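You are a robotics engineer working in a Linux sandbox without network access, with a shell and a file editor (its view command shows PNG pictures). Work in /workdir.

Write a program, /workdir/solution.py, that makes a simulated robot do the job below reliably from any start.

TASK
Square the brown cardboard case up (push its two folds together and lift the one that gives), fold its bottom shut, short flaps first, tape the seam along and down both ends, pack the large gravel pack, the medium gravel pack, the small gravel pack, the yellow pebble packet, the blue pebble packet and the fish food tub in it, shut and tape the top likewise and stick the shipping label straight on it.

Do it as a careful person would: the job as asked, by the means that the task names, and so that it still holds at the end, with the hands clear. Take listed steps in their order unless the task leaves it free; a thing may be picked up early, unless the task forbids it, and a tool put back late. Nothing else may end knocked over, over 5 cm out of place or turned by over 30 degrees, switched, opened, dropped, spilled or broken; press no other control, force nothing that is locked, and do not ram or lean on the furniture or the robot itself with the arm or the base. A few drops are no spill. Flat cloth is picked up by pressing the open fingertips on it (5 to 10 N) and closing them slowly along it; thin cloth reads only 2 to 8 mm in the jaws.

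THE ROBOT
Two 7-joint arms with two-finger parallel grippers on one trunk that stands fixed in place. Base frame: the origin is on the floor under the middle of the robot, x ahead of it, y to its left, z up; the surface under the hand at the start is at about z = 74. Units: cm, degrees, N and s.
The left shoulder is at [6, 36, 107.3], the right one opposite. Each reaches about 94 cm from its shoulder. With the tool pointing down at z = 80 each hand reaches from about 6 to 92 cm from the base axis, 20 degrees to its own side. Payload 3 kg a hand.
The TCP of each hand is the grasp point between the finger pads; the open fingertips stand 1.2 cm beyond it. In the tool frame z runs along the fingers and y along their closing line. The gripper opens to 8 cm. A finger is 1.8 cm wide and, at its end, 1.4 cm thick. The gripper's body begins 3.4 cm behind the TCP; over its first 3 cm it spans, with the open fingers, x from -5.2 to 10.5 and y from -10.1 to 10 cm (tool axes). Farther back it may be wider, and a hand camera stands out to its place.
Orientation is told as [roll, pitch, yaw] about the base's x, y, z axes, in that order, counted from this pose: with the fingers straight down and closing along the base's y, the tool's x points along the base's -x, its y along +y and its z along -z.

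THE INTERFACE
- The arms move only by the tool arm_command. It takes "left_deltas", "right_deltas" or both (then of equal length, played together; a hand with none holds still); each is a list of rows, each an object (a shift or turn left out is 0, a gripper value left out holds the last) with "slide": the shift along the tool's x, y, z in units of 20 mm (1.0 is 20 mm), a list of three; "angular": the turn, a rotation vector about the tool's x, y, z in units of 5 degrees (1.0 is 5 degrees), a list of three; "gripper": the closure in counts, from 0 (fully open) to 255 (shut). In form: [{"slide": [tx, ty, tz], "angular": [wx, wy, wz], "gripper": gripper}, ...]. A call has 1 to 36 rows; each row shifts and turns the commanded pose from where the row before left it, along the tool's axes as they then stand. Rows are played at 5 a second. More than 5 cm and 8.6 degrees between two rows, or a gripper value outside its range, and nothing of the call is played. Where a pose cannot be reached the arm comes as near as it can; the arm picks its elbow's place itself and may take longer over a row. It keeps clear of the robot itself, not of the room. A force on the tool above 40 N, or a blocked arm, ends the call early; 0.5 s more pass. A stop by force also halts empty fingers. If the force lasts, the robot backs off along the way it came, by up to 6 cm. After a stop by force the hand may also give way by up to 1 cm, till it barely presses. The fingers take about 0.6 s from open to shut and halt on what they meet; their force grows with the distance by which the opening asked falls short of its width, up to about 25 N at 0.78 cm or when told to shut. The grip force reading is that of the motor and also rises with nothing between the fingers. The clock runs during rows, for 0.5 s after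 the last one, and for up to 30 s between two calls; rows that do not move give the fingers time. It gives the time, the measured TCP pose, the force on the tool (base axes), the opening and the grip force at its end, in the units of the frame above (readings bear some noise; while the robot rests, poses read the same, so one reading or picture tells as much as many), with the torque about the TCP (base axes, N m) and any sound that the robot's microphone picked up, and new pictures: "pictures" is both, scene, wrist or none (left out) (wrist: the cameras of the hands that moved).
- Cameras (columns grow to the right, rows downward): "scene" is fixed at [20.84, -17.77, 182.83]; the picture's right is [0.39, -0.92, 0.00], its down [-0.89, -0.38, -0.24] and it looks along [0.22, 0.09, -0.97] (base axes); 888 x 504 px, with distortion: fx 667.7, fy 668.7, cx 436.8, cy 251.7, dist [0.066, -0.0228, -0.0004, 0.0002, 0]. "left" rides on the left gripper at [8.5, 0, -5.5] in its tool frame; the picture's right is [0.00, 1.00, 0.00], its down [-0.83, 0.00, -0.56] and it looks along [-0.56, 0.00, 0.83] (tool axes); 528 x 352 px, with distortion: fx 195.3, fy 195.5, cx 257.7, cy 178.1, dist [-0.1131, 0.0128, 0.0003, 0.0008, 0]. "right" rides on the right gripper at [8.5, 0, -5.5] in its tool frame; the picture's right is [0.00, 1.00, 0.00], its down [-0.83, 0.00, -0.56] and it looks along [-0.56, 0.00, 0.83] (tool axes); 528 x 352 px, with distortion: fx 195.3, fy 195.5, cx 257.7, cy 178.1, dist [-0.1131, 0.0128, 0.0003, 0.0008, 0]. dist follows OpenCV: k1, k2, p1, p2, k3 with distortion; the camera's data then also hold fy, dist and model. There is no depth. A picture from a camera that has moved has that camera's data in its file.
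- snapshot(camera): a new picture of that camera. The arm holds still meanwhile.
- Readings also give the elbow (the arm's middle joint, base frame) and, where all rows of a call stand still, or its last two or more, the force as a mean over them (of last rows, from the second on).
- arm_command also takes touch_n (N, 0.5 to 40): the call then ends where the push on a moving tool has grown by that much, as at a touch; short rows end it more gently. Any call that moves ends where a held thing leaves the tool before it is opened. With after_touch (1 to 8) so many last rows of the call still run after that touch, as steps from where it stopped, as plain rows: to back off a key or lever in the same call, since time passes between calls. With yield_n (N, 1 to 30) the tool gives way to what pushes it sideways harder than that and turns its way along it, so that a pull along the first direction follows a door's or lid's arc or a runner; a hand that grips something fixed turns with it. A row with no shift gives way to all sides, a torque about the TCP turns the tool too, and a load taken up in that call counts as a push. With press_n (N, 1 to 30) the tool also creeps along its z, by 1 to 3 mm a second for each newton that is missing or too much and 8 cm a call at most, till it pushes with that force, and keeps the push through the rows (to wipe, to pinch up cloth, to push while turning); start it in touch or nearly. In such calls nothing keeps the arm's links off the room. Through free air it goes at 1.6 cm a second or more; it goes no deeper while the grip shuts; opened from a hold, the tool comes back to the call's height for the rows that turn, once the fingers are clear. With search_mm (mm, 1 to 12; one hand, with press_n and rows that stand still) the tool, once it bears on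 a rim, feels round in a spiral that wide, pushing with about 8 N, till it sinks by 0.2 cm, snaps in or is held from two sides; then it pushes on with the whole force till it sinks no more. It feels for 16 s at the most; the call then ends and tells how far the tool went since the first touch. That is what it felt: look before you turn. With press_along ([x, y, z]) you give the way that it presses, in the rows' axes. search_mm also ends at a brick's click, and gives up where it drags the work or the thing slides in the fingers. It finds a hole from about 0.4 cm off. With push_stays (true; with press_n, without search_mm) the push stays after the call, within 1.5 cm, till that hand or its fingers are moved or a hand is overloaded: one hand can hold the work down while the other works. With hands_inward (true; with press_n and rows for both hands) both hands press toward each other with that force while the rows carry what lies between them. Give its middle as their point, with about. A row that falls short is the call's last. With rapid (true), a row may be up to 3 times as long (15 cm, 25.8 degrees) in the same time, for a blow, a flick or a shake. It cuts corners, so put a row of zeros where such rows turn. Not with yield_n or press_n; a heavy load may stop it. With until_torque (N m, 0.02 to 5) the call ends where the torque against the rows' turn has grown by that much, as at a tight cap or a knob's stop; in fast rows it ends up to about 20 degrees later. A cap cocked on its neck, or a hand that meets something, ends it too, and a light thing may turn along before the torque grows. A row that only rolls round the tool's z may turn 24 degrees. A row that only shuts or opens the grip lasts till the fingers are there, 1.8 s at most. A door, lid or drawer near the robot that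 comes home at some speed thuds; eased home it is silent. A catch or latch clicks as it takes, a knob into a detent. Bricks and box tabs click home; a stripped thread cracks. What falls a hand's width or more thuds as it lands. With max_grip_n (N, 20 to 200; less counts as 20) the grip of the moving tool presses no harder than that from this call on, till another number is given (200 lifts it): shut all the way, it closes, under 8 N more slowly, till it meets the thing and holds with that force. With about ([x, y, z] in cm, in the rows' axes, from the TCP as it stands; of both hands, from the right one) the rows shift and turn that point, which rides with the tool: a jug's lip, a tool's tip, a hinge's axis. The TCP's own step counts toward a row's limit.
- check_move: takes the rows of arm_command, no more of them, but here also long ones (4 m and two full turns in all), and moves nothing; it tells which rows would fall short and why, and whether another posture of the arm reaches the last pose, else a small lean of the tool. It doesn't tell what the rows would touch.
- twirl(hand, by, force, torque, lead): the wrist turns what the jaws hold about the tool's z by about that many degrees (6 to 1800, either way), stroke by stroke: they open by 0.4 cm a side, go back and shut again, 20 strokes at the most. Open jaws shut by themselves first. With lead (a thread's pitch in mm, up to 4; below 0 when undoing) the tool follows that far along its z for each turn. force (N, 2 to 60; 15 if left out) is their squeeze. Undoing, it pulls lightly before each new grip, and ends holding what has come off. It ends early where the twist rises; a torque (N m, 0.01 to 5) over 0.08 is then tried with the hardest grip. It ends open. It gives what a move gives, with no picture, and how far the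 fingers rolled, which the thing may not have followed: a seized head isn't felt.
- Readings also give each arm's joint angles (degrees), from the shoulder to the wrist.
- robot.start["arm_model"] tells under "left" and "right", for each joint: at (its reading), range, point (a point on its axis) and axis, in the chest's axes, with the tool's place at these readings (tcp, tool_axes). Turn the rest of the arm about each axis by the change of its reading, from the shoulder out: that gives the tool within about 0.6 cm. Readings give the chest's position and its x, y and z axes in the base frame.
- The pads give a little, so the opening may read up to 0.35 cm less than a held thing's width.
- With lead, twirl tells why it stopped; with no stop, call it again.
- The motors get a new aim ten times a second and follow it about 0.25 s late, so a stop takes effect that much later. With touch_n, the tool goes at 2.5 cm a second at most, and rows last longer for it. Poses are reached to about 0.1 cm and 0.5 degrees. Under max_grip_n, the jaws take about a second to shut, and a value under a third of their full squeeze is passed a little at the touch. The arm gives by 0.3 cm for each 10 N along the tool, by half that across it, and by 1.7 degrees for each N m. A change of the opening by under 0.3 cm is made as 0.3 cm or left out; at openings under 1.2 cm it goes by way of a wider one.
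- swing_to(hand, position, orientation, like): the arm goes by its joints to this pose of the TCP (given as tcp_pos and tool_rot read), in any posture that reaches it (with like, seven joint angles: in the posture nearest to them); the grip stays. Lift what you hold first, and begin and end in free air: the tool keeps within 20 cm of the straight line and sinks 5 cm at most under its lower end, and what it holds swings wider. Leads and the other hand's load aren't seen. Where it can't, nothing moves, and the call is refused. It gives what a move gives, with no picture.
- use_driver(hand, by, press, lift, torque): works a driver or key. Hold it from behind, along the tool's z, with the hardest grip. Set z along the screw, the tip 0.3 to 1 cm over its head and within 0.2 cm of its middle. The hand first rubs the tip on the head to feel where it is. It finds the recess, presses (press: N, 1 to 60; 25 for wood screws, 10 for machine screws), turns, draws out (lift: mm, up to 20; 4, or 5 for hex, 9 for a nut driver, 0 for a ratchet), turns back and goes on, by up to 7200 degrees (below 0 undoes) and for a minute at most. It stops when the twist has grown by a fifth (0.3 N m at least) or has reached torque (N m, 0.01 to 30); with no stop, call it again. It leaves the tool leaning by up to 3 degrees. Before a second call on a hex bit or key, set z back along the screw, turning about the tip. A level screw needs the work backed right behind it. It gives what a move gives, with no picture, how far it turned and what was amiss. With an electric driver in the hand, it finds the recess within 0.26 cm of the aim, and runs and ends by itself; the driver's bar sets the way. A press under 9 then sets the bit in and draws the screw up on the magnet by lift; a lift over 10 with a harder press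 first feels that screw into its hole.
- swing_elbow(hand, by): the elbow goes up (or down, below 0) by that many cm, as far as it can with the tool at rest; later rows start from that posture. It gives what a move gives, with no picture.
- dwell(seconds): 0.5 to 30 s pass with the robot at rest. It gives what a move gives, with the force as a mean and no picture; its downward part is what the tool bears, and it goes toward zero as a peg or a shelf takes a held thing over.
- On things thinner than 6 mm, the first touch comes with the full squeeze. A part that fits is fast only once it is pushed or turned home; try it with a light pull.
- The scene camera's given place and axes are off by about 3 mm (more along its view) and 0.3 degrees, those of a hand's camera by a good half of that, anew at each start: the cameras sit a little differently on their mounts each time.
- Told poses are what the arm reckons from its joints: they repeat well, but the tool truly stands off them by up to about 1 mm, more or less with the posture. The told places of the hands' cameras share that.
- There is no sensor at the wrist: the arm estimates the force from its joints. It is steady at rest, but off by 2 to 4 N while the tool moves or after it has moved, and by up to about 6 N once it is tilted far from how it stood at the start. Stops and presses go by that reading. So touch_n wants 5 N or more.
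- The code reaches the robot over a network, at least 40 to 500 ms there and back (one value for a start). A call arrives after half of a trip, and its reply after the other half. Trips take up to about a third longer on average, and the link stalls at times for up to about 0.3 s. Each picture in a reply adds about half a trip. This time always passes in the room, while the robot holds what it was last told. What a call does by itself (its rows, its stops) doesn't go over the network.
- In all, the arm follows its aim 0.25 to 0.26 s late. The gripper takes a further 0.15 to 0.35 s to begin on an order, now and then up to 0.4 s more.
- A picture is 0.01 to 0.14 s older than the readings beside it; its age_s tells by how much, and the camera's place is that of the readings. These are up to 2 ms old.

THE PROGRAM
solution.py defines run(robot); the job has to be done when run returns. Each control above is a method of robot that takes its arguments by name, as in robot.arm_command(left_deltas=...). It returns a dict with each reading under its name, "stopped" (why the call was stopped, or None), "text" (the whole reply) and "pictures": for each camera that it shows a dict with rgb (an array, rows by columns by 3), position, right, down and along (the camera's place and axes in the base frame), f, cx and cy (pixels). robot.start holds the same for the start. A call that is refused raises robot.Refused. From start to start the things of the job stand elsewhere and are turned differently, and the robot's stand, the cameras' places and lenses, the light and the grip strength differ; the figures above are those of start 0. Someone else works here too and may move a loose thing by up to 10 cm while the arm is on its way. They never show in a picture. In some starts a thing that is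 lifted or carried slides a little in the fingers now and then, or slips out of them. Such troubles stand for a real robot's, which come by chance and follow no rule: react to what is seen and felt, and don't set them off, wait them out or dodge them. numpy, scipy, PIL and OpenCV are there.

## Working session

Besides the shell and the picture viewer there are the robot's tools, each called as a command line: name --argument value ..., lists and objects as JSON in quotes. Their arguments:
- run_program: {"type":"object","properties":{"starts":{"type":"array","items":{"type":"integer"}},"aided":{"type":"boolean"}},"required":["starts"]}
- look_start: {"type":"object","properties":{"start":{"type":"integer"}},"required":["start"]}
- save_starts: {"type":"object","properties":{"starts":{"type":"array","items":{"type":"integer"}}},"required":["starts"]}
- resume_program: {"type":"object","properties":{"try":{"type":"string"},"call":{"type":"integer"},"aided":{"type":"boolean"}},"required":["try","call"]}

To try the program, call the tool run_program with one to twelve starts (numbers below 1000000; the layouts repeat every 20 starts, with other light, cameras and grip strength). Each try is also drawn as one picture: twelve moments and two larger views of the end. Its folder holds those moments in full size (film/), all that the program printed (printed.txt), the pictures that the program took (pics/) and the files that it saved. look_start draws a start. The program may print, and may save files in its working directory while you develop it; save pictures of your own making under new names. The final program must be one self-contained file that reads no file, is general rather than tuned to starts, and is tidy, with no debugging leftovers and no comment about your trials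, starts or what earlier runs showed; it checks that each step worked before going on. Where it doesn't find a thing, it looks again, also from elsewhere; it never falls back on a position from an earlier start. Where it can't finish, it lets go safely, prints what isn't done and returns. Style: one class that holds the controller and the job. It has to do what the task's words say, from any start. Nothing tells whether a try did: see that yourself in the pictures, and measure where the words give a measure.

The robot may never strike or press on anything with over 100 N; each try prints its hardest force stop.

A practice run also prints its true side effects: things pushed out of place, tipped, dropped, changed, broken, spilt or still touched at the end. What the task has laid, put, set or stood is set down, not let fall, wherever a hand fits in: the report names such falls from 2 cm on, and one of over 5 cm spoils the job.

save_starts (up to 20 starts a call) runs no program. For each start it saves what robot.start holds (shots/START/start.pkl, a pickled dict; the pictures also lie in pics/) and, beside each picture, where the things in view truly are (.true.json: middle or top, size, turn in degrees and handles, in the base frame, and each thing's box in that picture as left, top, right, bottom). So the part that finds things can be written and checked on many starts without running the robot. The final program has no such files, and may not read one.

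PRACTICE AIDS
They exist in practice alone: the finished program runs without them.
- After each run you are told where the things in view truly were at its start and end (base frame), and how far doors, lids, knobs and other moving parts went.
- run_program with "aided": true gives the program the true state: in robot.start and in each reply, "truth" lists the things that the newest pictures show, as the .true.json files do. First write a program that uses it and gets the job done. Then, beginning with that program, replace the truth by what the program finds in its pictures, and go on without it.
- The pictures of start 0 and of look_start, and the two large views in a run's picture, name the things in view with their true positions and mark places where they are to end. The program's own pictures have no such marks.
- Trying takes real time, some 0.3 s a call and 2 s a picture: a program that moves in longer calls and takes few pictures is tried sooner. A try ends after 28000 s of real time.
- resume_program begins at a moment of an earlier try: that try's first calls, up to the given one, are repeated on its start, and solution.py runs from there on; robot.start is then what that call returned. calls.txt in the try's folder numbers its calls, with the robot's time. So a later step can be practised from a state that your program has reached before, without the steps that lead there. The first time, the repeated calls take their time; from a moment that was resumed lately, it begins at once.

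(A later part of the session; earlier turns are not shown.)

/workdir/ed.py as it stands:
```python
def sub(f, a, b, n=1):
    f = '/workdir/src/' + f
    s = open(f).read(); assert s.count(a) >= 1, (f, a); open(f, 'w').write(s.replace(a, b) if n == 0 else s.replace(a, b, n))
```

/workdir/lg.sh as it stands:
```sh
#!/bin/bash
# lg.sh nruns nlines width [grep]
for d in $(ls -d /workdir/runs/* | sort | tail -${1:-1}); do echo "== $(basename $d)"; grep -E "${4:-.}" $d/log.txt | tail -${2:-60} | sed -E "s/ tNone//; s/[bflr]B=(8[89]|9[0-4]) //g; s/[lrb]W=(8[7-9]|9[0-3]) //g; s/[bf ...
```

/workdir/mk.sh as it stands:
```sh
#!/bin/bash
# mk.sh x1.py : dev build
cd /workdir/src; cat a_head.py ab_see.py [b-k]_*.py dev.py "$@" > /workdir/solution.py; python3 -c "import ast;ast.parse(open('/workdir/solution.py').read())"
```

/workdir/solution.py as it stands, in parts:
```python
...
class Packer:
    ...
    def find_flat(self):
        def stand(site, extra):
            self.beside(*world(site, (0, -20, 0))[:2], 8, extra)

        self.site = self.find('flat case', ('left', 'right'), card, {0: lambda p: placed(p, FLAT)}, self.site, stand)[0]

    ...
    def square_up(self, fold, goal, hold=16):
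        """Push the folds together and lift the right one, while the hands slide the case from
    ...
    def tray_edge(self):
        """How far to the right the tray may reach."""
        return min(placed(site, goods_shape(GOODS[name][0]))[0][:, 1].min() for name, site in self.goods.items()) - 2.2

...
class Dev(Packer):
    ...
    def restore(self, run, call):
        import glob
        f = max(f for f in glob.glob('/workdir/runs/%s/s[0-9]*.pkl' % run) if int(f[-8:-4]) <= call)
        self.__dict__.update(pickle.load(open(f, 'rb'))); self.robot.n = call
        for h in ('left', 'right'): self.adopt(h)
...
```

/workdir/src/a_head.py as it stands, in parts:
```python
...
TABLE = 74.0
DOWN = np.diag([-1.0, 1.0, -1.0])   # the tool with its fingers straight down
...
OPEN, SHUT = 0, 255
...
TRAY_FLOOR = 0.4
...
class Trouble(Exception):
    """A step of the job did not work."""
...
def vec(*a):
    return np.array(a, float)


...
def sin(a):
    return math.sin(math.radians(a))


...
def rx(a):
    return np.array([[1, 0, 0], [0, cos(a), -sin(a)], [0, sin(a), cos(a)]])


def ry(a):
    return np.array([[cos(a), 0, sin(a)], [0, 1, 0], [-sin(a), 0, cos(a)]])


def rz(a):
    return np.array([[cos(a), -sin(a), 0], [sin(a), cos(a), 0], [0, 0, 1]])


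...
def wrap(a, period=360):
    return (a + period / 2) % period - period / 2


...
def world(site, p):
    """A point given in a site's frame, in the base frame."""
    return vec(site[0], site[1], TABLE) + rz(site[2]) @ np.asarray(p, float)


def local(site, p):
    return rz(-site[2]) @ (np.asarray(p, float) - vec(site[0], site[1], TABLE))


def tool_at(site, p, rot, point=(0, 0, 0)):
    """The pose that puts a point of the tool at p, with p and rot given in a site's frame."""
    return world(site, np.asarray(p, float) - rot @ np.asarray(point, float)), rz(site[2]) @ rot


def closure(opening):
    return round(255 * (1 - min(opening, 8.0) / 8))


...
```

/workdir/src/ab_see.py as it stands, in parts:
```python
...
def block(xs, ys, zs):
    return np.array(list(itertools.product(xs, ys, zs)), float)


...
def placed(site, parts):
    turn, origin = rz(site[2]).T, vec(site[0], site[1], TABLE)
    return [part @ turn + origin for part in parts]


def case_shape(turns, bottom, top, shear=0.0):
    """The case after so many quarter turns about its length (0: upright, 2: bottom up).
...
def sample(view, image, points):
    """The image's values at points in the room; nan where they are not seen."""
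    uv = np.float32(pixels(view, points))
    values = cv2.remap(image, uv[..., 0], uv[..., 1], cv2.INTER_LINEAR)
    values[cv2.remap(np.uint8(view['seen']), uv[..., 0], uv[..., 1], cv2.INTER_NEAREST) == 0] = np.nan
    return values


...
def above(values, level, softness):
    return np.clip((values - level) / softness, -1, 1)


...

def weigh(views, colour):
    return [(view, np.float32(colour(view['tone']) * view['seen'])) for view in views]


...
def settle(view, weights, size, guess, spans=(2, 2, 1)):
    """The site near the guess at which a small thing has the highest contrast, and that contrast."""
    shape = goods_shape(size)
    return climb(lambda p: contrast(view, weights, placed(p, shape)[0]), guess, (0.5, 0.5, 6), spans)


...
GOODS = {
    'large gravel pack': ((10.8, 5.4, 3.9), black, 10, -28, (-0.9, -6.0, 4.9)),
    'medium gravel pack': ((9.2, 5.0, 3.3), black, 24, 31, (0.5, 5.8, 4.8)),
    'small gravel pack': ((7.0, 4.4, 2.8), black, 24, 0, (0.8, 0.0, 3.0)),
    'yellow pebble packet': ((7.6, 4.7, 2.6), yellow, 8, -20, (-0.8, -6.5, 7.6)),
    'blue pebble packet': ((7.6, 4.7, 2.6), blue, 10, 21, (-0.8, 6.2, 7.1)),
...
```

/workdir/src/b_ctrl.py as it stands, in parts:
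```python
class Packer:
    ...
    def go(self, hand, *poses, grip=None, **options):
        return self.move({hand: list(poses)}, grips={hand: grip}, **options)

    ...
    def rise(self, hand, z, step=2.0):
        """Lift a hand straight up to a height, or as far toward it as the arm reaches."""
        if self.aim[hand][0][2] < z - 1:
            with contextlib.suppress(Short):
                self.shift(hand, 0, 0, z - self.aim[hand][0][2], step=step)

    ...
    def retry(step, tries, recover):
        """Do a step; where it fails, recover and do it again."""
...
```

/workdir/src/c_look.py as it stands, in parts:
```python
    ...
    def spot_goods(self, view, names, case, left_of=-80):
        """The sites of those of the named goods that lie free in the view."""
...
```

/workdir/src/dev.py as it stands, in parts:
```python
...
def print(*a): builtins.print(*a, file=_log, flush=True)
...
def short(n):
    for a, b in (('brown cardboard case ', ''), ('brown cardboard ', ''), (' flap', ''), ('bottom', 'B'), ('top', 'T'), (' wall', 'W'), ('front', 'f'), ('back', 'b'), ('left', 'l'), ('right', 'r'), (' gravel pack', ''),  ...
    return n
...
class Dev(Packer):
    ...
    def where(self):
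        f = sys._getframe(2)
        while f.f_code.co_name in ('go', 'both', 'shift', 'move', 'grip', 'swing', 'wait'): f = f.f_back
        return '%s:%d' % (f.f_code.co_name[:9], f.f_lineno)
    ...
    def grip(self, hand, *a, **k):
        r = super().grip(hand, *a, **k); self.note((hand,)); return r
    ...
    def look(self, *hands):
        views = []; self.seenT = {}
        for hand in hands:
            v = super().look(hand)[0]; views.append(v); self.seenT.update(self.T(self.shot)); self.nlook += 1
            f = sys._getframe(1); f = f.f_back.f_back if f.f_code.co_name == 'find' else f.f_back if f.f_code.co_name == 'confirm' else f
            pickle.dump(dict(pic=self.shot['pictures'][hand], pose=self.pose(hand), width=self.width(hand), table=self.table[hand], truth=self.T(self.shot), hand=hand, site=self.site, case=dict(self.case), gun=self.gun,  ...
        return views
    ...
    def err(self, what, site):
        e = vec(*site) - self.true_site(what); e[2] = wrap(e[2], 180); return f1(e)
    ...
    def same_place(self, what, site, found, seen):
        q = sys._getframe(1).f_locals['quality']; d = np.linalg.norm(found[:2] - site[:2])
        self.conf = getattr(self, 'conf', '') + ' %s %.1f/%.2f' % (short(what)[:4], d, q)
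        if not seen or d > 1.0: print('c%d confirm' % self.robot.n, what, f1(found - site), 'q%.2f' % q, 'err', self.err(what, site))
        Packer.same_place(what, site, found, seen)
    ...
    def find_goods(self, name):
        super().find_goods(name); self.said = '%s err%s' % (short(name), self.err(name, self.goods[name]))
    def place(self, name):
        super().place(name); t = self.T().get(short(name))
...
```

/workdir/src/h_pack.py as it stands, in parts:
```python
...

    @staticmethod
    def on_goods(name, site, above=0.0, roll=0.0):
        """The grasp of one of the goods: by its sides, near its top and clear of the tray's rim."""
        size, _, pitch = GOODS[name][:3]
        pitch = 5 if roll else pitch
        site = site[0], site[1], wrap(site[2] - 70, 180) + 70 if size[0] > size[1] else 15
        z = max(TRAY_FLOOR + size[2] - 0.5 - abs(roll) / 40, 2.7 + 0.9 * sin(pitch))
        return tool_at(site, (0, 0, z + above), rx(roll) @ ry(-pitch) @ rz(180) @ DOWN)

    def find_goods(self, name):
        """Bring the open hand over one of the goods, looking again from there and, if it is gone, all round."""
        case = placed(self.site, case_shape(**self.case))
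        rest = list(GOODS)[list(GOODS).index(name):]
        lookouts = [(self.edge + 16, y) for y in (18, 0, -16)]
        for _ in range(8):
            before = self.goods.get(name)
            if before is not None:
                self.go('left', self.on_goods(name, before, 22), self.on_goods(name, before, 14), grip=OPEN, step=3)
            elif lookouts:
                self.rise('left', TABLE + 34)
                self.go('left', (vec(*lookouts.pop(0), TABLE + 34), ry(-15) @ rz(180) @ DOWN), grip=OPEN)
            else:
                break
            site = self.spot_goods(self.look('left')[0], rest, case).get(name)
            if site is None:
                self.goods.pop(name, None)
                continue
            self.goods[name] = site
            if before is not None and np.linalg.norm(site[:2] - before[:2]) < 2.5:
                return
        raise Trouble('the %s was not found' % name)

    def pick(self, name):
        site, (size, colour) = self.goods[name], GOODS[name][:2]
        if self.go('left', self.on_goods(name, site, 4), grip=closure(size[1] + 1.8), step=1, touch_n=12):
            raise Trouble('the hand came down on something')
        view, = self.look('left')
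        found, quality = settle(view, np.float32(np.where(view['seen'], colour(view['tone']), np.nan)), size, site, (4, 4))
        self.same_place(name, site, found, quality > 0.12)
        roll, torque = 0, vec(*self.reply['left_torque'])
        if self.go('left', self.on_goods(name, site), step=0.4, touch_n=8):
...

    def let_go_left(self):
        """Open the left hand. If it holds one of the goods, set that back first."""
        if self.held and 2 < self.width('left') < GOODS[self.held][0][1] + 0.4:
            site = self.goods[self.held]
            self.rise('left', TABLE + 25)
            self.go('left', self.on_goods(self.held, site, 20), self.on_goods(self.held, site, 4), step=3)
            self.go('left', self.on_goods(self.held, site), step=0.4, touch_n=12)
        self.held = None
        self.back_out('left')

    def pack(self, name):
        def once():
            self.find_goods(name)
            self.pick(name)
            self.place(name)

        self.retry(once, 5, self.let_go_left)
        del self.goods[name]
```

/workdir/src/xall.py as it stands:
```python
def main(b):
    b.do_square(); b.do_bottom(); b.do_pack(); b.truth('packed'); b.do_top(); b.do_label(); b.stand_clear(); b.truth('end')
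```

resume_program --try "099_start8" --call 324 --aided true

```text
start 8: the program ran to its end; ended at 811 s after 15 calls; force stops 0; side effects: food tub is still touched; picture: runs/100_start8/film.png
truly, at the start (base frame, cm): brown cardboard case middle [64.0, -10.0, 74.1], turned -90.0 degrees; large gravel pack middle [51.2, 24.1, 76.3], turned -96.0 degrees; brown cardboard case inside top [59.5, -10.0, 82.3], turned -90.0 degrees; medium gravel pack middle [59.5, 23.5, 76.0], turned -93.0 degrees; small gravel pack middle [67.8, 23.0, 75.8], turned -90.0 degrees; yellow pebble packet middle [51.9, 34.7, 75.7], turned -92.0 degrees; blue pebble packet middle [60.2, 34.2, 75.7], turned -97.0 degrees; fish food tub middle [68.5, 33.7, 76.3], turned -94.0 degrees; shipping label middle [81.5, -45.0, 81.5], turned -90.0 degrees; order tray middle [59.8, 28.0, 74.6], turned -94.0 degrees; brown cardboard case back bottom flap middle [55.0, -26.0, 75.0], turned to 0.0 degrees (shut 90.0, open 0.0); brown cardboard case back wall middle [64.0, -26.0, 75.0], turned to 178.0 degrees (shut 90.0, open 0.0); brown cardboard case back top flap middle [73.1, -26.0, 75.0], turned to 0.0 degrees (shut 90.0, open 0.0); brown cardboard case front bottom flap middle [55.0, -10.0, 74.1], turned to 0.0 degrees (shut 90.0, open 0.0); brown cardboard case left bottom flap middle [55.3, -6.0, 74.8], turned to 0.0 degrees (shut 90.0, open 0.0); teal t-shirt middle [91.1, 32.9, 77.4], its own corners (two of the hem, then the upper outer ends) [[92.3, 29.7, 75.2], [92.9, 32.3, 74.5], [99.7, 38.8, 74.5], [81.2, 30.2, 74.6]], the middle of its top edge [89.4, 37.3, 74.6], 21% lying open
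truly, at the end (base frame, cm): brown cardboard case middle [60.9, -20.9, 79.1], turned -90.0 degrees; large gravel pack middle [51.6, -29.1, 76.6], turned 179.0 degrees; brown cardboard case inside top [52.8, -20.9, 74.7], turned -90.0 degrees; medium gravel pack middle [53.4, -14.0, 76.3], turned 180.0 degrees; small gravel pack middle [54.1, -21.1, 75.7], turned 179.0 degrees; yellow pebble packet middle [52.2, -28.2, 79.8], turned -178.0 degrees; blue pebble packet middle [52.3, -14.2, 79.2], turned 177.0 degrees; fish food tub middle [53.5, -21.1, 97.7], turned -110.0 degrees; shipping label middle [81.5, -45.0, 81.5], turned -90.0 degrees; brown cardboard case front top flap middle [64.3, -20.9, 86.3], turned to -57.5 degrees (shut 90.0, open 0.0); brown cardboard case back top flap middle [41.2, -21.3, 86.3], turned to -58.2 degrees (shut 90.0, open 0.0); brown cardboard case right top flap middle [52.8, -36.6, 86.0], turned to -56.6 degrees (shut 90.0, open 0.0); brown cardboard case left top flap middle [52.7, -5.6, 86.0], turned to -56.7 degrees (shut 90.0, open 0.0); brown cardboard case back wall middle [44.6, -21.3, 79.1], turned to 91.8 degrees (shut 90.0, open 0.0); brown cardboard case right wall middle [52.7, -33.3, 79.1], turned to 88.2 degrees (shut 90.0, open 0.0); brown cardboard case left wall middle [52.8, -8.9, 79.1], turned to 88.2 degrees (shut 90.0, open 0.0)
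truly, parts that move: brown cardboard case back bottom flap turns from 90 (shut) to 0 (open) degrees: 0 at the start, 0 to 90.2 on the way, 90.1 at the end; brown cardboard case back wall turns from 90 (shut) to 0 (open) degrees: 178 at the start, 91.8 to 178 on the way, 91.8 at the end; brown cardboard case back top flap turns from 90 (shut) to 0 (open) degrees: 0 at the start, -58.2 to 0 on the way, -58.2 at the end; brown cardboard case front bottom flap turns from 90 (shut) to 0 (open) degrees: 0 at the start, 0 to 90.2 on the way, 90.2 at the end; brown cardboard case left bottom flap turns from 90 (shut) to 0 (open) degrees: 0 at the start, 0 to 89.9 on the way, 89.9 at the end; brown cardboard case left top flap turns from 90 (shut) to 0 (open) degrees: -56.7 at the start, -56.7 to -56.7 on the way, -56.7 at the end; brown cardboard case front top flap turns from 90 (shut) to 0 (open) degrees: -57.5 at the start, -57.5 to -57.5 on the way, -57.5 at the end; brown cardboard case left wall turns from 90 (shut) to 0 (open) degrees: 88.2 at the start, 88.2 to 88.2 on the way, 88.2 at the end
```

```bash
cd /workdir; ./lg.sh 1 50 170 | sed -E 's/[bflr]T=-5[678] //g'
```

```text
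== 100_start8
find_good:1135 L(68.8 33.6 91.7) F(-1 0 1) tub(68.5 33.7 76.3) y-94 t0 
pick:1152 L(68.7 33.5 81.8) F(-1 -2 1) w6.60 tub(68.5 33.7 76.3) y-94 t0 
pick:1158 L(68.7 33.5 77.7) F(-1 0 2) w6.60 tub(68.5 33.7 76.3) y-94 t0 
pick:1166 L(68.7 33.5 77.8) F(-1 0 2) w4.67 tub(68.5 33.5 76.3) y-94 t0 
pick:1169 L(68.7 33.5 81.8) F(0 -2 0) w4.67 tub(68.6 33.5 80.4) y-94 t0 
pick:1170 L(68.7 33.5 97.8) F(0 -1 0) w4.67 tub(68.6 33.5 96.3) y-94 t0 
main:1542 L(66.4 24.9 97.9) F(-2 -2 1) w4.67 tub(66.2 24.8 96.5) y-96 t0 None g31.7
main:1542 L(64.0 16.3 98.2) F(-1 -2 0) w4.67 tub(63.9 16.3 96.7) y-99 t0 None g31.8
main:1542 L(61.6 7.5 98.3) F(-1 -1 0) w4.67 tub(61.5 7.5 96.9) y-102 t0 None g31.8
main:1542 L(59.1 -1.0 98.7) F(-1 0 0) w4.67 tub(59.0 -1.0 97.2) y-104 t1 None g32.0
main:1542 L(56.8 -9.6 98.8) F(-1 -1 0) w4.67 tub(56.7 -9.6 97.4) y-107 t0 None g31.8
main:1542 L(54.4 -18.3 99.1) F(-2 0 0) w4.67 tub(54.3 -18.3 97.6) y-109 t0 None g31.6
main:1542 L(53.6 -21.2 99.0) F(-1 -1 0) w4.67 tub(53.5 -21.2 97.6) y-110 t0 None g32.2
confirm  tub 0.0/0.70
```

```bash
cd /workdir; cat > tmp/e1.py <<'E'
from ed import sub
sub('ab_see.py', """def weigh(views, colour):
""", """def pink(tone):
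    return np.minimum(above(tone[..., 0], 0.3, 0.1), above(tone[..., 1], 0.08, 0.05))


def weigh(views, colour):
""")
s = open('src/h_pack.py').read()
i, j = s.index('    @staticmethod\n    def on_goods'), s.index('    def let_go_left')
s = s[:i] + '''    @staticmethod
    def grasp_site(name, site):
        size = GOODS[name][0]
        return site[0], site[1], wrap(site[2] - 70, 180) + 70 if size[0] > size[1] else 15

    def on_goods(self, name, above=0.0, roll=0.0):
        """The grasp of one of the goods: by its sides, near its top and clear of the tray's rim."""
        size, _, pitch = GOODS[name][:3]
        pitch = 5 if roll else pitch
        z = max(TRAY_FLOOR + size[2] - 0.5 - abs(roll) / 40, 2.7 + 0.9 * sin(pitch))
        return tool_at(self.grasp_site(name, self.goods[name]), (0, 0, z + above), rx(roll) @ ry(-pitch) @ rz(180) @ DOWN)

    def find_goods(self, name):
        """Bring the open hand over one of the goods, looking again from there and, if it is gone, all round.
        Returns the last view, or None if the thing is nowhere on the table."""
        case = placed(self.site, case_shape(**self.case))
        rest = list(GOODS)[list(GOODS).index(name):]
        lookouts = [(self.edge + 16, y) for y in (18, 0, -16)]
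        for _ in range(8):
            before = self.goods.get(name)
            if before is not None:
                self.go('left', self.on_goods(name, 22), self.on_goods(name, 14), grip=OPEN, step=3)
            elif lookouts:
                self.rise('left', TABLE + 34)
                self.go('left', (vec(*lookouts.pop(0), TABLE + 34), ry(-15) @ rz(180) @ DOWN), grip=OPEN)
            else:
                break
            view, = self.look('left')
            site = self.spot_goods(view, rest, case).get(name)
            if site is None:
                self.goods.pop(name, None)
                continue
            self.goods[name] = site
            if before is not None and np.linalg.norm(site[:2] - before[:2]) < 2.5:
                return view
        return None

    def lies_in_case(self, name):
        """Whether the case holds more of a thing's colour than the goods packed before it account for."""
        self.rise('left', TABLE + 25)
        self.go('left', tool_at(self.site, (-8, 0, 24), ry(-10) @ rz(180) @ DOWN), grip=OPEN)
        view, = self.look('left')
        size, colour = GOODS[name][:2]
        grid = np.meshgrid(np.arange(-7.5, 7.6, 0.25), np.arange(-11.5, 11.6, 0.25), 3.0)
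        area = np.sum(sample(view, colour(view['tone']), placed(self.site, [np.concatenate(grid, axis=2)])[0]) > 0) / 16
        before = [other for other, tint, *_ in list(GOODS.values())[:list(GOODS).index(name)] if tint is colour]
        return area > 0.8 * sum(other[0] * other[1] for other in before) + 0.3 * size[0] * size[1]

    def pick(self, name, view):
        """Where the washing tub stands under an end of the hand's body, that end is tilted up."""
        site, (size, colour) = self.goods[name], GOODS[name][:2]
        ends = placed(self.grasp_site(name, site), [block((-3, -1, 1, 3), (10 * s, 11.5 * s), (1,))[None] for s in (1, -1)])
        roll = 13 * np.sign(np.subtract(*[np.sum(sample(view, pink(view['tone']), end) > 0) for end in ends]))
        if self.go('left', self.on_goods(name, 4.5, roll), grip=closure(size[1] + 1.8), step=1, turn=4, touch_n=12):
            raise Trouble('the hand came down on something')
        view, = self.look('left')
        found, quality = settle(view, np.float32(np.where(view['seen'], colour(view['tone']), np.nan)), size, site, (4, 4))
        self.same_place(name, site, found, quality > 0.12)
        if self.go('left', self.on_goods(name, 0, roll), step=0.5, touch_n=10):
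            raise Trouble('the fingers came down on something')
        if not size[2] - 0.6 < self.grip('left', SHUT) < size[1] + 0.4:
            raise Trouble('the %s is not in the fingers' % name)
        self.held = name
        self.go('left', self.on_goods(name, 2, roll), step=1)
        self.go('left', self.on_goods(name, 6.5), step=2)

    def place(self, name):
        """Carry the held thing low to the case, over its flap, and set it down inside.
        To reach the ends of the case the hand tilts its fingers outward."""
        size, _, pitch, roll, spot = GOODS[name]
        x, y, z = local(self.site, self.aim['left'][0])
        level = ry(-pitch) @ rz(180) @ DOWN

        def inside(z):
            return tool_at(self.site, (spot[0], spot[1], z), rx(roll) @ level)

        beside = [tool_at(self.site, (x, 33, z + 1), level)] if y > 33 else []
        over = tool_at(self.site, (x / 2, 24, 20.5), level) if y > 28 else (world(self.site, (x, y, 22)), self.aim['left'][1])
        self.go('left', *beside, over, tool_at(self.site, (spot[0], 12, 20.5), level), inside(19), step=3)
        self.go('left', inside(spot[2] + 4), step=2.5)
        self.go('left', inside(spot[2]), step=0.4, touch_n=12)
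        self.held = None
        self.grip('left', closure(size[1] + 0.9))
        p, rot = self.aim['left']
        self.go('left', (p - 2.5 * rot[:, 2], rot), step=0.8)
        self.go('left', inside(25), step=3)

''' + s[j:]
open('src/h_pack.py', 'w').write(s)
sub('h_pack.py', """            site = self.goods[self.held]
            self.rise('left', TABLE + 25)
            self.go('left', self.on_goods(self.held, site, 20), self.on_goods(self.held, site, 4), step=3)
            self.go('left', self.on_goods(self.held, site), step=0.4, touch_n=12)
""", """            self.rise('left', TABLE + 25)
            self.go('left', self.on_goods(self.held, 20), self.on_goods(self.held, 4), step=3)
            self.go('left', self.on_goods(self.held), step=0.4, touch_n=12)
""")
sub('h_pack.py', """            self.find_goods(name)
            self.pick(name)
            self.place(name)

        self.retry(once, 5, self.let_go_left)
        del self.goods[name]
""", """            view = self.find_goods(name)
            if view:
                self.pick(name, view)
                self.place(name)
            elif self.lies_in_case(name):
                print('The %s has slipped into the case.' % name)
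            else:
                raise Trouble('the %s was not found' % name)

        self.retry(once, 5, self.let_go_left)
        self.goods.pop(name, None)
""")
sub('dev.py', """        super().find_goods(name); self.said = '%s err%s' % (short(name), self.err(name, self.goods[name]))
""", """        v = super().find_goods(name); self.said = v and '%s err%s' % (short(name), self.err(name, self.goods[name])); return v
    def on_goods(self, name, above=0.0, roll=0.0):
        if roll and above == 0: print('lean', name, roll)
        return super().on_goods(name, above, roll)
""")
E
python3 -c "exec(open('tmp/e1.py').read())"; ./mk.sh xall.py
```

```text
(no output)
```

run_program --starts '[1,8,2,11]' --aided true

```text
start 1: the program ran to its end; ended at 173 s after 117 calls; force stops 1, the hardest at 40 N; side effects: none; picture: runs/101_start1/film.png
truly, at the start (base frame, cm): brown cardboard case middle [44.6, -13.7, 74.1], turned -95.0 degrees; large gravel pack middle [47.1, 15.1, 76.3], turned 4.0 degrees; brown cardboard case inside top [40.1, -13.3, 82.3], turned -95.0 degrees; medium gravel pack middle [46.2, 23.3, 76.0], turned 7.0 degrees; small gravel pack middle [45.3, 31.6, 75.8], turned 10.0 degrees; yellow pebble packet middle [36.4, 14.0, 75.7], turned 8.0 degrees; blue pebble packet middle [35.5, 22.2, 75.7], turned 3.0 degrees; fish food tub middle [34.7, 30.5, 76.3], turned 6.0 degrees; shipping label middle [63.6, -49.3, 81.5], turned -88.0 degrees; order tray middle [41.7, 22.9, 74.6], turned 6.0 degrees; teal t-shirt middle [71.1, 27.9, 77.4], its own corners (two of the hem, then the upper outer ends) [[72.3, 24.7, 75.2], [73.0, 27.3, 74.5], [79.8, 33.8, 74.5], [61.2, 25.2, 74.6]], the middle of its top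 edge [69.5, 32.3, 74.6], 21% lying open; pink washing tub middle [71.0, 27.8, 77.5], turned 0.0 degrees; brown cardboard case back top flap middle [52.2, -30.4, 75.0], turned to 0.0 degrees (shut 90.0, open 0.0); cardboard case leaflet middle [81.2, -11.6, 87.3], turned -82.0 degrees; brown cardboard case right top flap middle [51.5, -34.3, 74.4], turned to -0.0 degrees (shut 90.0, open 0.0); brown cardboard case front top flap middle [53.6, -14.4, 74.1], turned to 0.0 degrees (shut 90.0, open 0.0)
truly, at the end (base frame, cm): large gravel pack middle [47.1, 15.1, 76.3], turned 4.0 degrees; brown cardboard case inside top [39.3, -18.9, 82.3], turned -90.0 degrees; medium gravel pack middle [46.2, 23.3, 76.0], turned 7.0 degrees; small gravel pack middle [45.3, 31.6, 75.8], turned 10.0 degrees; yellow pebble packet middle [36.4, 14.0, 75.7], turned 8.0 degrees; blue pebble packet middle [35.5, 22.2, 75.7], turned 3.0 degrees; fish food tub middle [34.7, 30.5, 76.3], turned 6.0 degrees; shipping label middle [63.6, -49.3, 81.5], turned -88.0 degrees; brown cardboard case back bottom flap middle [34.6, -33.7, 80.4], turned to 0.0 degrees (shut 90.0, open 0.0); brown cardboard case back wall middle [43.7, -33.8, 80.4], turned to 158.4 degrees (shut 90.0, open 0.0); brown cardboard case right bottom flap middle [34.9, -38.4, 77.1], turned to -0.0 degrees (shut 90.0, open 0.0); brown cardboard case right wall middle [43.6, -38.4, 77.1], turned to 21.6 degrees (shut 90.0, open 0.0); brown cardboard case back top flap middle [52.7, -33.8, 80.4], turned to 0.0 degrees (shut 90.0, open 0.0); brown cardboard case left bottom flap middle [35.0, -14.3, 77.4], turned to -0.0 degrees (shut 90.0, open 0.0); brown cardboard case right top flap middle [52.3, -38.4, 77.1], turned to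 -0.0 degrees (shut 90.0, open 0.0); brown cardboard case left wall middle [43.7, -14.3, 77.4], turned to 21.6 degrees (shut 90.0, open 0.0)
truly, parts that move: brown cardboard case back top flap turns from 90 (shut) to 0 (open) degrees: 0 at the start, 0 to 0 on the way, 0 at the end; brown cardboard case right top flap turns from 90 (shut) to 0 (open) degrees: -0 at the start, -0 to -0 on the way, -0 at the end; brown cardboard case front top flap turns from 90 (shut) to 0 (open) degrees: 0 at the start, 0 to 0.1 on the way, 0.1 at the end; brown cardboard case back wall turns from 90 (shut) to 0 (open) degrees: 178 at the start, 107.9 to 178 on the way, 158.4 at the end; brown cardboard case left top flap turns from 90 (shut) to 0 (open) degrees: 0 at the start, 0 to 0.5 on the way, 0.5 at the end; brown cardboard case right bottom flap turns from 90 (shut) to 0 (open) degrees: -0 at the start, -0 to -0 on the way, -0 at the end; brown cardboard case right wall turns from 90 (shut) to 0 (open) degrees: 2 at the start, 2 to 72.1 on the way, 21.6 at the end; brown cardboard case left wall turns from 90 (shut) to 0 (open) degrees: 2 at the start, 2 to 72.1 on the way, 21.6 at the end

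start 8: the program ran to its end; ended at 1180 s after 504 calls; force stops 0; side effects: none; picture: runs/101_start8/film.png
truly, at the start (base frame, cm): brown cardboard case middle [64.0, -10.0, 74.1], turned -90.0 degrees; large gravel pack middle [51.2, 24.1, 76.3], turned -96.0 degrees; brown cardboard case inside top [59.5, -10.0, 82.3], turned -90.0 degrees; medium gravel pack middle [59.5, 23.5, 76.0], turned -93.0 degrees; small gravel pack middle [67.8, 23.0, 75.8], turned -90.0 degrees; yellow pebble packet middle [51.9, 34.7, 75.7], turned -92.0 degrees; blue pebble packet middle [60.2, 34.2, 75.7], turned -97.0 degrees; fish food tub middle [68.5, 33.7, 76.3], turned -94.0 degrees; shipping label middle [81.5, -45.0, 81.5], turned -90.0 degrees; order tray middle [59.8, 28.0, 74.6], turned -94.0 degrees; brown cardboard case back bottom flap middle [55.0, -26.0, 75.0], turned to 0.0 degrees (shut 90.0, open 0.0); brown cardboard case back wall middle [64.0, -26.0, 75.0], turned to 178.0 degrees (shut 90.0, open 0.0); brown cardboard case back top flap middle [73.1, -26.0, 75.0], turned to 0.0 degrees (shut 90.0, open 0.0); brown cardboard case front bottom flap middle [55.0, -10.0, 74.1], turned to 0.0 degrees (shut 90.0, open 0.0); brown cardboard case left bottom flap middle [55.3, -6.0, 74.8], turned to 0.0 degrees (shut 90.0, open 0.0); teal t-shirt middle [91.1, 32.9, 77.4], its own corners (two of the hem, then the upper outer ends) [[92.3, 29.7, 75.2], [92.9, 32.3, 74.5], [99.7, 38.8, 74.5], [81.2, 30.2, 74.6]], the middle of its top edge [89.4, 37.3, 74.6], 21% lying open
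truly, at the end (base frame, cm): brown cardboard case middle [60.8, -21.2, 79.1], turned -90.0 degrees; shipping label middle [48.5, -21.9, 84.3], turned 0.0 degrees; brown cardboard case right top flap middle [52.6, -29.7, 83.8], turned to 89.9 degrees (shut 90.0, open 0.0); brown cardboard case back top flap middle [48.5, -22.0, 84.1], turned to 90.2 degrees (shut 90.0, open 0.0); brown cardboard case right wall middle [52.7, -33.8, 79.1], turned to 87.6 degrees (shut 90.0, open 0.0)
truly, parts that move: brown cardboard case back bottom flap turns from 90 (shut) to 0 (open) degrees: 0 at the start, 0 to 90.3 on the way, 90 at the end; brown cardboard case back wall turns from 90 (shut) to 0 (open) degrees: 178 at the start, 46.9 to 178 on the way, 92.4 at the end; brown cardboard case back top flap turns from 90 (shut) to 0 (open) degrees: 0 at the start, -98.8 to 90.3 on the way, 90.2 at the end; brown cardboard case front bottom flap turns from 90 (shut) to 0 (open) degrees: 0 at the start, 0 to 90.3 on the way, 90 at the end; brown cardboard case left bottom flap turns from 90 (shut) to 0 (open) degrees: 0 at the start, 0 to 147.3 on the way, 89.7 at the end; brown cardboard case left wall turns from 90 (shut) to 0 (open) degrees: 2 at the start, 2 to 133.1 on the way, 87.6 at the end; brown cardboard case front top flap turns from 90 (shut) to 0 (open) degrees: 0 at the start, -98.8 to 89.8 on the way, 89.6 at the end; brown cardboard case left top flap turns from 90 (shut) to 0 (open) degrees: 0 at the start, -97.7 to 102.4 on the way, 89.9 at the end

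start 2: the program ran to its end; ended at 1105 s after 500 calls; force stops 0; side effects: none; picture: runs/101_start2/film.png
truly, at the start (base frame, cm): brown cardboard case middle [45.2, -9.9, 74.1], turned -75.0 degrees; large gravel pack middle [57.7, 32.0, 76.3], turned 89.0 degrees; brown cardboard case inside top [40.9, -11.1, 82.3], turned -75.0 degrees; medium gravel pack middle [49.4, 31.9, 76.0], turned 92.0 degrees; small gravel pack middle [41.1, 31.7, 75.8], turned 95.0 degrees; yellow pebble packet middle [58.0, 21.3, 75.7], turned 93.0 degrees; blue pebble packet middle [49.7, 21.2, 75.7], turned 88.0 degrees; fish food tub middle [41.4, 21.0, 76.3], turned 91.0 degrees; shipping label middle [71.5, -45.0, 81.5], turned -90.0 degrees; order tray middle [49.5, 27.4, 74.6], turned 91.0 degrees; brown cardboard case back top flap middle [58.1, -23.0, 75.0], turned to 0.0 degrees (shut 90.0, open 0.0); brown cardboard case left top flap middle [52.5, -3.8, 74.8], turned to 0.0 degrees (shut 90.0, open 0.0); brown cardboard case right top flap middle [58.8, -27.0, 74.4], turned to -0.0 degrees (shut 90.0, open 0.0); brown cardboard case front top flap middle [53.9, -7.6, 74.1], turned to 0.0 degrees (shut 90.0, open 0.0); brown cardboard case left wall middle [44.1, -6.1, 74.8], turned to 2.0 degrees (shut 90.0, open 0.0); brown cardboard case back wall middle [49.4, -25.4, 75.0], turned to 178.0 degrees (shut 90.0, open 0.0)
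truly, at the end (base frame, cm): shipping label middle [48.9, -21.4, 84.3], turned 1.0 degrees; brown cardboard case right top flap middle [52.6, -30.0, 83.8], turned to 89.8 degrees (shut 90.0, open 0.0); brown cardboard case back top flap middle [48.6, -22.1, 84.1], turned to 90.1 degrees (shut 90.0, open 0.0); brown cardboard case right wall middle [52.7, -34.1, 79.1], turned to 88.6 degrees (shut 90.0, open 0.0)
truly, parts that move: brown cardboard case back top flap turns from 90 (shut) to 0 (open) degrees: 0 at the start, -98.5 to 90.3 on the way, 90.1 at the end; brown cardboard case left top flap turns from 90 (shut) to 0 (open) degrees: 0 at the start, -98.7 to 101.5 on the way, 89.8 at the end; brown cardboard case right top flap turns from 90 (shut) to 0 (open) degrees: -0 at the start, -96.5 to 100.6 on the way, 89.8 at the end; brown cardboard case front top flap turns from 90 (shut) to 0 (open) degrees: 0 at the start, -99.2 to 89.9 on the way, 89.9 at the end; brown cardboard case left wall turns from 90 (shut) to 0 (open) degrees: 2 at the start, 2 to 90.6 on the way, 88.6 at the end; brown cardboard case back wall turns from 90 (shut) to 0 (open) degrees: 178 at the start, 46.5 to 178 on the way, 91.4 at the end; brown cardboard case right wall turns from 90 (shut) to 0 (open) degrees: 2 at the start, 2 to 133.5 on the way, 88.6 at the end; brown cardboard case left bottom flap turns from 90 (shut) to 0 (open) degrees: 0 at the start, 0 to 150.5 on the way, 89.7 at the end

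start 11: the program ran to its end; ended at 1053 s after 501 calls; force stops 0; side effects: none; picture: runs/101_start11/film.png
truly, at the start (base frame, cm): brown cardboard case middle [49.0, -10.0, 74.1], turned -90.0 degrees; large gravel pack middle [35.1, 20.7, 76.3], turned -92.0 degrees; brown cardboard case inside top [44.5, -10.0, 82.3], turned -90.0 degrees; medium gravel pack middle [43.4, 20.7, 76.0], turned -89.0 degrees; small gravel pack middle [51.7, 20.7, 75.8], turned -86.0 degrees; yellow pebble packet middle [35.1, 31.4, 75.7], turned -88.0 degrees; blue pebble packet middle [43.4, 31.4, 75.7], turned -93.0 degrees; fish food tub middle [51.7, 31.4, 76.3], turned -90.0 degrees; shipping label middle [66.5, -45.0, 81.5], turned -90.0 degrees; order tray middle [43.4, 25.2, 74.6], turned -90.0 degrees; teal t-shirt middle [76.2, 32.9, 77.4], its own corners (two of the hem, then the upper outer ends) [[77.3, 29.7, 75.2], [78.0, 32.3, 74.5], [84.8, 38.7, 74.5], [66.2, 30.2, 74.6]], the middle of its top edge [74.5, 37.3, 74.6], 21% lying open; pink washing tub middle [76.0, 32.8, 77.5], turned 0.0 degrees; brown cardboard case front top flap middle [58.0, -10.0, 74.1], turned to 0.0 degrees (shut 90.0, open 0.0); brown cardboard case left top flap middle [57.7, -6.0, 74.8], turned to 0.0 degrees (shut 90.0, open 0.0); brown cardboard case left wall middle [49.0, -6.0, 74.8], turned to 2.0 degrees (shut 90.0, open 0.0); brown cardboard case back top flap middle [58.0, -26.0, 75.0], turned to 0.0 degrees (shut 90.0, open 0.0)
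truly, at the end (base frame, cm): shipping label middle [43.1, -21.8, 84.3], turned 2.0 degrees; brown cardboard case right top flap middle [47.0, -30.2, 83.8], turned to 89.9 degrees (shut 90.0, open 0.0); brown cardboard case right wall middle [47.3, -34.2, 79.1], turned to 87.6 degrees (shut 90.0, open 0.0); brown cardboard case back top flap middle [42.8, -22.5, 84.1], turned to 90.2 degrees (shut 90.0, open 0.0); order tray middle [43.4, 25.2, 74.6], turned -90.0 degrees; blue tape gun middle [48.9, -57.1, 76.9], turned 9.0 degrees; brown cardboard case front top flap middle [51.0, -21.6, 84.1], turned to 89.9 degrees (shut 90.0, open 0.0)
truly, parts that move: brown cardboard case front top flap turns from 90 (shut) to 0 (open) degrees: 0 at the start, -97.5 to 90.4 on the way, 89.9 at the end; brown cardboard case left top flap turns from 90 (shut) to 0 (open) degrees: 0 at the start, -97.8 to 101.1 on the way, 89.9 at the end; brown cardboard case left wall turns from 90 (shut) to 0 (open) degrees: 2 at the start, 2 to 91.1 on the way, 87.6 at the end; brown cardboard case back top flap turns from 90 (shut) to 0 (open) degrees: 0 at the start, -97 to 90.3 on the way, 90.2 at the end; brown cardboard case back wall turns from 90 (shut) to 0 (open) degrees: 178 at the start, 46 to 178 on the way, 92.4 at the end; brown cardboard case left bottom flap turns from 90 (shut) to 0 (open) degrees: 0 at the start, 0 to 148.8 on the way, 89.7 at the end; brown cardboard case front bottom flap turns from 90 (shut) to 0 (open) degrees: 0 at the start, 0 to 90.3 on the way, 90 at the end; brown cardboard case right wall turns from 90 (shut) to 0 (open) degrees: 2 at the start, 2 to 134 on the way, 87.6 at the end
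```

```bash
cd /workdir; ./sm.sh 4
```

```text
== 101_start1
square_up:758 L(44.0 -13.4 78.3) F(-1 1 -2) R(43.8 -39.3 90.1) F(0 -3 0) lW=72 c34 TROUBLE stopped in row 9 (right hand): the force on the tool passed its limit at 40 N (the readings are from after th
    q (16 44 31 120 -25 7 -28) (-8 -8 -1 157 25 36 -29) []
Trying again, as stopped in row 9 (right hand): the force on the tool passed its limit at 40 N (the readings are from after the stop).
Trying again, as the flat case was not seen as it should be.
Trying again, as the flat case was not seen as it should be.
ABORT the flat case was not seen as it should be ['do_square:1338', 'retry:552', 'once:1327', 'find_flat:659']
  truth abort t=168 lW=22

== 101_start11
c71 case(47.6 -21.3 0.6 4.1)  err(-0.2 -0.1 -0.4) q0.77 lW=86
tape 0.0 7.0 6.5
lean small gravel pack -13
tape 0.0 7.0 7.0
c438 label(65.9 -45.3 -1.0)  err(-0.6 -0.3 -1.0) q0.41 
c450 label seen (-0.9 0.2 0.3) q0.34 true ('(-0.5 0.7 0.8)', 13)
c454 label seen (0.1 0.2 0.6) q0.48 true ('(0.4 0.7 0.8)', 9)
c490 label seen (0.3 0.4 0.4) q0.81 true ('(0.6 0.5 0.3)', 0)
  truth end t=1052 bT=90 fT=90 rT=90 rW=88
l(-1.1 -8.0 2.6)t0 m(-0.5 7.2 2.3)t0 s(0.9 0.1 1.7)t0 y(-1.2 -6.8 5.8)t3 b(-1.0 7.1 5.2)t1 t(0.4 0.1 5.0)t1
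== 101_start2
tape 0.0 6.8 6.2
lean large gravel pack -13
lean yellow pebble packet -13
tape 0.0 7.0 7.0
c441 label(71.0 -44.9 -2.5)  err(-0.5 0.1 -2.5) q0.30 
c453 label seen (0.1 0.5 -0.2) q0.47 true ('(0.1 1.1 1.3)', 0)
c489 label seen (0.3 0.5 1.1) q0.87 true ('(0.2 0.4 1.1)', 0)
  truth end t=1104 bT=90 rT=90 rW=89
l(-0.8 -6.8 2.6)t0 m(-0.1 8.0 2.3)t0 s(0.8 0.1 1.7)t0 y(-0.5 -7.1 5.8)t1 b(-0.8 6.4 5.1)t3 t(0.8 -0.0 5.0)t1
== 101_start8
tape 0.0 7.0 6.5
lean small gravel pack -13
tape 0.0 7.0 7.0
c445 label(81.2 -45.0 -0.6)  err(-0.3 -0.0 -0.6) q0.43 
c457 label seen (-0.2 -0.2 0.2) q0.45 true ('(0.1 0.6 0.6)', 23)
c493 label seen (-0.1 -0.1 0.1) q0.64 true ('(-0.0 -0.2 -0.0)', 0)
  truth end t=1179 bT=90 rT=90 rW=88
l(-1.0 -7.9 2.6)t0 m(-0.6 7.6 2.3)t0 s(1.4 0.0 1.7)t0 y(-0.9 -7.1 5.8)t1 b(-1.1 6.8 5.2)t3 t(0.3 0.0 5.0)t1
```

```bash
cd /workdir; head -4 runs/101_start1/log.txt | cut -c1-220; sed -n 758p runs/101_start1/solution.py; sed -n 22,37p runs/101_start1/calls.txt | tr '\n' ';'; cat > src/x18.py <<'E'
def main(b):
    b.restore('101_start1', 8); b.verbose = True; b.fmt = '%s=%.1f'
    b.find_flat(); print(b.site, b.edge, b.tray_edge())
    goal = np.clip(b.edge + 19.5, 43, 55), min(b.site[1] - 10, -14), 0
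    b.square_up(b.site, goal)
E
./mk.sh x18.py
```

```text
survey edge 24.2 (25.9) flat (0.1 -0.1 0.1) gun (nan nan nan) label (-0.1 -0.3 -0.9) (-0.3 -0.3 -1.3) (-0.2 -0.3 -0.1) (-0.2 -0.4 1.4) (-0.1 -0.3 -3.5) (0.0 -0.3 0.1) (0.1 -0.1 -87.3) bench (46.0 -25.6 0.0)
c14 flat case(45.8 -1.8 -5.3)  err(0.2 -0.1 -0.3) q0.59 
square_up:758 L(44.0 -13.4 78.3) F(-1 1 -2) R(43.8 -39.3 90.1) F(0 -3 0) lW=72 c34 TROUBLE stopped in row 9 (right hand): the force on the tool passed its limit at 40 N (the readings are from after the stop)
    q (16 44 31 120 -25 7 -28) (-8 -8 -1 157 25 36 -29) []
            self.both(*[(on_wall(t), lifter(t)) for t in angles], step=0.5, turn=2)
22 34.2 s arm_command;23 35.4 s arm_command;24 36.8 s arm_command;25 38.3 s arm_command;26 40.3 s arm_command;27 44.0 s arm_command;28 46.8 s arm_command;29 48.8 s arm_command;30 51.7 s dwell;31 54.9 s arm_command;32 58.1 s arm_command;33 61.4 s arm_command;34 63.9 s arm_command;35 65.3 s arm_command;36 67.6 s arm_command;37 69.0 s arm_command;
```

resume_program --try "101_start1" --call 8 --aided true

```text
start 1: the program ran to its end; ended at 104 s after 36 calls; force stops 0; side effects: none; picture: runs/102_start1/film.png
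truly, at the start (base frame, cm): brown cardboard case middle [44.6, -13.7, 74.1], turned -95.0 degrees; large gravel pack middle [47.1, 15.1, 76.3], turned 4.0 degrees; brown cardboard case inside top [40.1, -13.3, 82.3], turned -95.0 degrees; medium gravel pack middle [46.2, 23.3, 76.0], turned 7.0 degrees; small gravel pack middle [45.3, 31.6, 75.8], turned 10.0 degrees; yellow pebble packet middle [36.4, 14.0, 75.7], turned 8.0 degrees; blue pebble packet middle [35.5, 22.2, 75.7], turned 3.0 degrees; fish food tub middle [34.7, 30.5, 76.3], turned 6.0 degrees; shipping label middle [63.6, -49.3, 81.5], turned -88.0 degrees; order tray middle [41.7, 22.9, 74.6], turned 6.0 degrees; teal t-shirt middle [71.1, 27.9, 77.4], its own corners (two of the hem, then the upper outer ends) [[72.3, 24.7, 75.2], [73.0, 27.3, 74.5], [79.8, 33.8, 74.5], [61.2, 25.2, 74.6]], the middle of its top edge [69.5, 32.3, 74.6], 21% lying open; pink washing tub middle [71.0, 27.8, 77.5], turned 0.0 degrees; brown cardboard case back top flap middle [52.2, -30.4, 75.0], turned to 0.0 degrees (shut 90.0, open 0.0); cardboard case leaflet middle [81.2, -11.6, 87.3], turned -82.0 degrees; brown cardboard case right top flap middle [51.5, -34.3, 74.4], turned to -0.0 degrees (shut 90.0, open 0.0); brown cardboard case front top flap middle [53.6, -14.4, 74.1], turned to 0.0 degrees (shut 90.0, open 0.0)
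truly, at the end (base frame, cm): brown cardboard case middle [43.6, -25.8, 74.1], turned -90.0 degrees; large gravel pack middle [47.1, 15.1, 76.3], turned 4.0 degrees; medium gravel pack middle [46.2, 23.3, 76.0], turned 7.0 degrees; small gravel pack middle [45.3, 31.6, 75.8], turned 10.0 degrees; yellow pebble packet middle [36.4, 14.0, 75.7], turned 8.0 degrees; blue pebble packet middle [35.5, 22.2, 75.7], turned 3.0 degrees; fish food tub middle [34.7, 30.5, 76.3], turned 6.0 degrees; shipping label middle [63.6, -49.3, 81.5], turned -88.0 degrees; brown cardboard case back wall middle [43.6, -25.3, 90.5], turned to 88.4 degrees (shut 90.0, open 0.0); brown cardboard case right wall middle [43.7, -37.7, 82.3], turned to 91.6 degrees (shut 90.0, open 0.0); brown cardboard case back top flap middle [52.7, -25.2, 90.5], turned to -0.0 degrees (shut 90.0, open 0.0); brown cardboard case back bottom flap middle [34.6, -25.3, 90.5], turned to -0.0 degrees (shut 90.0, open 0.0); brown cardboard case right top flap middle [52.4, -37.6, 82.3], turned to -0.0 degrees (shut 90.0, open 0.0); brown cardboard case right bottom flap middle [35.0, -37.7, 82.3], turned to -0.0 degrees (shut 90.0, open 0.0); brown cardboard case left wall middle [43.6, -13.4, 82.3], turned to 91.6 degrees (shut 90.0, open 0.0); brown cardboard case left top flap middle [52.3, -13.3, 82.3], turned to 0.4 degrees (shut 90.0, open 0.0)
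truly, parts that move: brown cardboard case back top flap turns from 90 (shut) to 0 (open) degrees: 0 at the start, 0 to 0 on the way, -0 at the end; brown cardboard case right top flap turns from 90 (shut) to 0 (open) degrees: -0 at the start, -0 to -0 on the way, -0 at the end; brown cardboard case front top flap turns from 90 (shut) to 0 (open) degrees: 0 at the start, 0 to 0.2 on the way, 0.2 at the end; brown cardboard case back wall turns from 90 (shut) to 0 (open) degrees: 178 at the start, 46.1 to 178 on the way, 88.4 at the end; brown cardboard case left top flap turns from 90 (shut) to 0 (open) degrees: 0 at the start, 0 to 0.4 on the way, 0.4 at the end; brown cardboard case right bottom flap turns from 90 (shut) to 0 (open) degrees: -0 at the start, -0 to -0 on the way, -0 at the end; brown cardboard case right wall turns from 90 (shut) to 0 (open) degrees: 2 at the start, 2 to 133.9 on the way, 91.6 at the end; brown cardboard case left wall turns from 90 (shut) to 0 (open) degrees: 2 at the start, 2 to 91.6 on the way, 91.6 at the end
```

```bash
cd /workdir; ./lg.sh 1 50 150
```

```text
== 102_start1
hover:575 L(42.1 3.1 104.0) F(-1 -2 -2) lW=2.0 
hover:575 R(42.0 -46.7 104.0) F(-1 0 1) lW=2.0 
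c14 flat case(45.8 -1.8 -5.2)  err(0.1 -0.1 -0.2) q0.58 
[45.77 -1.82 -5.15] 24.25 8.952764431964422
square_up:714 L(46.0 -0.3 80.3) F(-2 -3 0) R(42.6 -39.0 80.8) F(0 0 0) lW=2.0 
square_up:716 L(46.0 -0.3 75.4) F(-1 -2 0) R(42.6 -39.0 76.1) F(0 -1 1) lW=2.0 
square_up:718 R(42.7 -37.0 76.1) F(0 -1 -1) lW=2.0 touch
square_up:722 L(46.1 -0.1 75.4) F(0 10 1) R(42.7 -36.9 78.8) F(-1 -11 -1) lW=2.0 
square_up:727 L(46.1 -0.2 75.4) F(0 16 1) R(42.7 -36.9 78.8) F(-1 -15 -1) lW=2.0 
square_up:727 L(46.1 -0.2 75.4) F(-2 19 2) R(42.6 -36.9 78.8) F(-1 -18 -1) lW=2.2 
square_up:727 L(46.1 -0.4 75.3) F(0 21 4) R(42.7 -36.9 78.9) F(-2 -20 1) lW=12.2 
square_up:727 L(46.1 -0.4 75.3) F(0 24 4) R(42.7 -37.0 78.9) F(-2 -25 2) lW=12.4 
square_up:727 L(46.1 -0.5 75.3) F(1 29 6) R(42.7 -37.0 78.9) F(-4 -28 3) lW=12.5 
square_up:752 L(45.7 -1.5 75.4) F(2 20 2) R(43.0 -37.6 81.1) F(-1 -16 3) lW=20.4 
square_up:752 L(43.8 -5.7 75.5) F(2 5 -3) R(43.9 -38.9 85.5) F(0 -3 0) lW=41.8 
square_up:752 L(43.8 -9.7 75.6) F(-1 5 -4) R(43.9 -39.3 88.8) F(-1 -5 2) lW=61.2 
square_up:752 L(43.8 -12.4 75.7) F(-2 3 -5) R(43.9 -39.6 90.0) F(-2 -4 3) lW=71.6 
square_up:755 L(43.9 -12.8 75.5) F(-3 2 -1) R(43.8 -46.4 85.1) F(1 -3 2) lW=40.2 
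square_up:756 L(43.9 -15.7 78.4) F(-3 6 7) lW=36.1 
square_up:758 L(44.0 -14.1 78.9) F(-4 6 16) R(43.8 -42.2 88.7) F(-2 -11 4) lW=57.5 
square_up:758 L(43.9 -13.1 78.2) F(0 -1 0) R(43.8 -38.4 90.3) F(-2 -5 4) lW=75.4 
square_up:758 L(43.9 -12.4 78.1) F(-1 0 -2) R(43.8 -34.9 90.8) F(-1 -3 3) lW=90.1 
square_up:760 R(43.8 -34.7 90.7) F(-4 -4 18) lW=90.8 
square_up:761 L(43.8 -11.8 78.1) F(0 -3 -2) lW=90.8 
square_up:762 L(43.8 3.0 99.2) F(-1 -3 -1) rW=90.7 
square_up:764 R(43.9 -32.2 90.4) F(-2 -2 14) rW=101.3 
square_up:764 R(43.8 -27.7 88.5) F(0 -2 2) rW=121.0 
square_up:764 R(43.8 -25.4 86.4) F(-2 -1 1) rW=133.9 
square_up:766 R(43.8 -35.9 91.0) F(0 0 0) rW=91.7 
square_up:767 R(43.8 -38.9 99.0) F(0 -1 -1) lW=91.6 
confirm  flat 0.3/0.68
```

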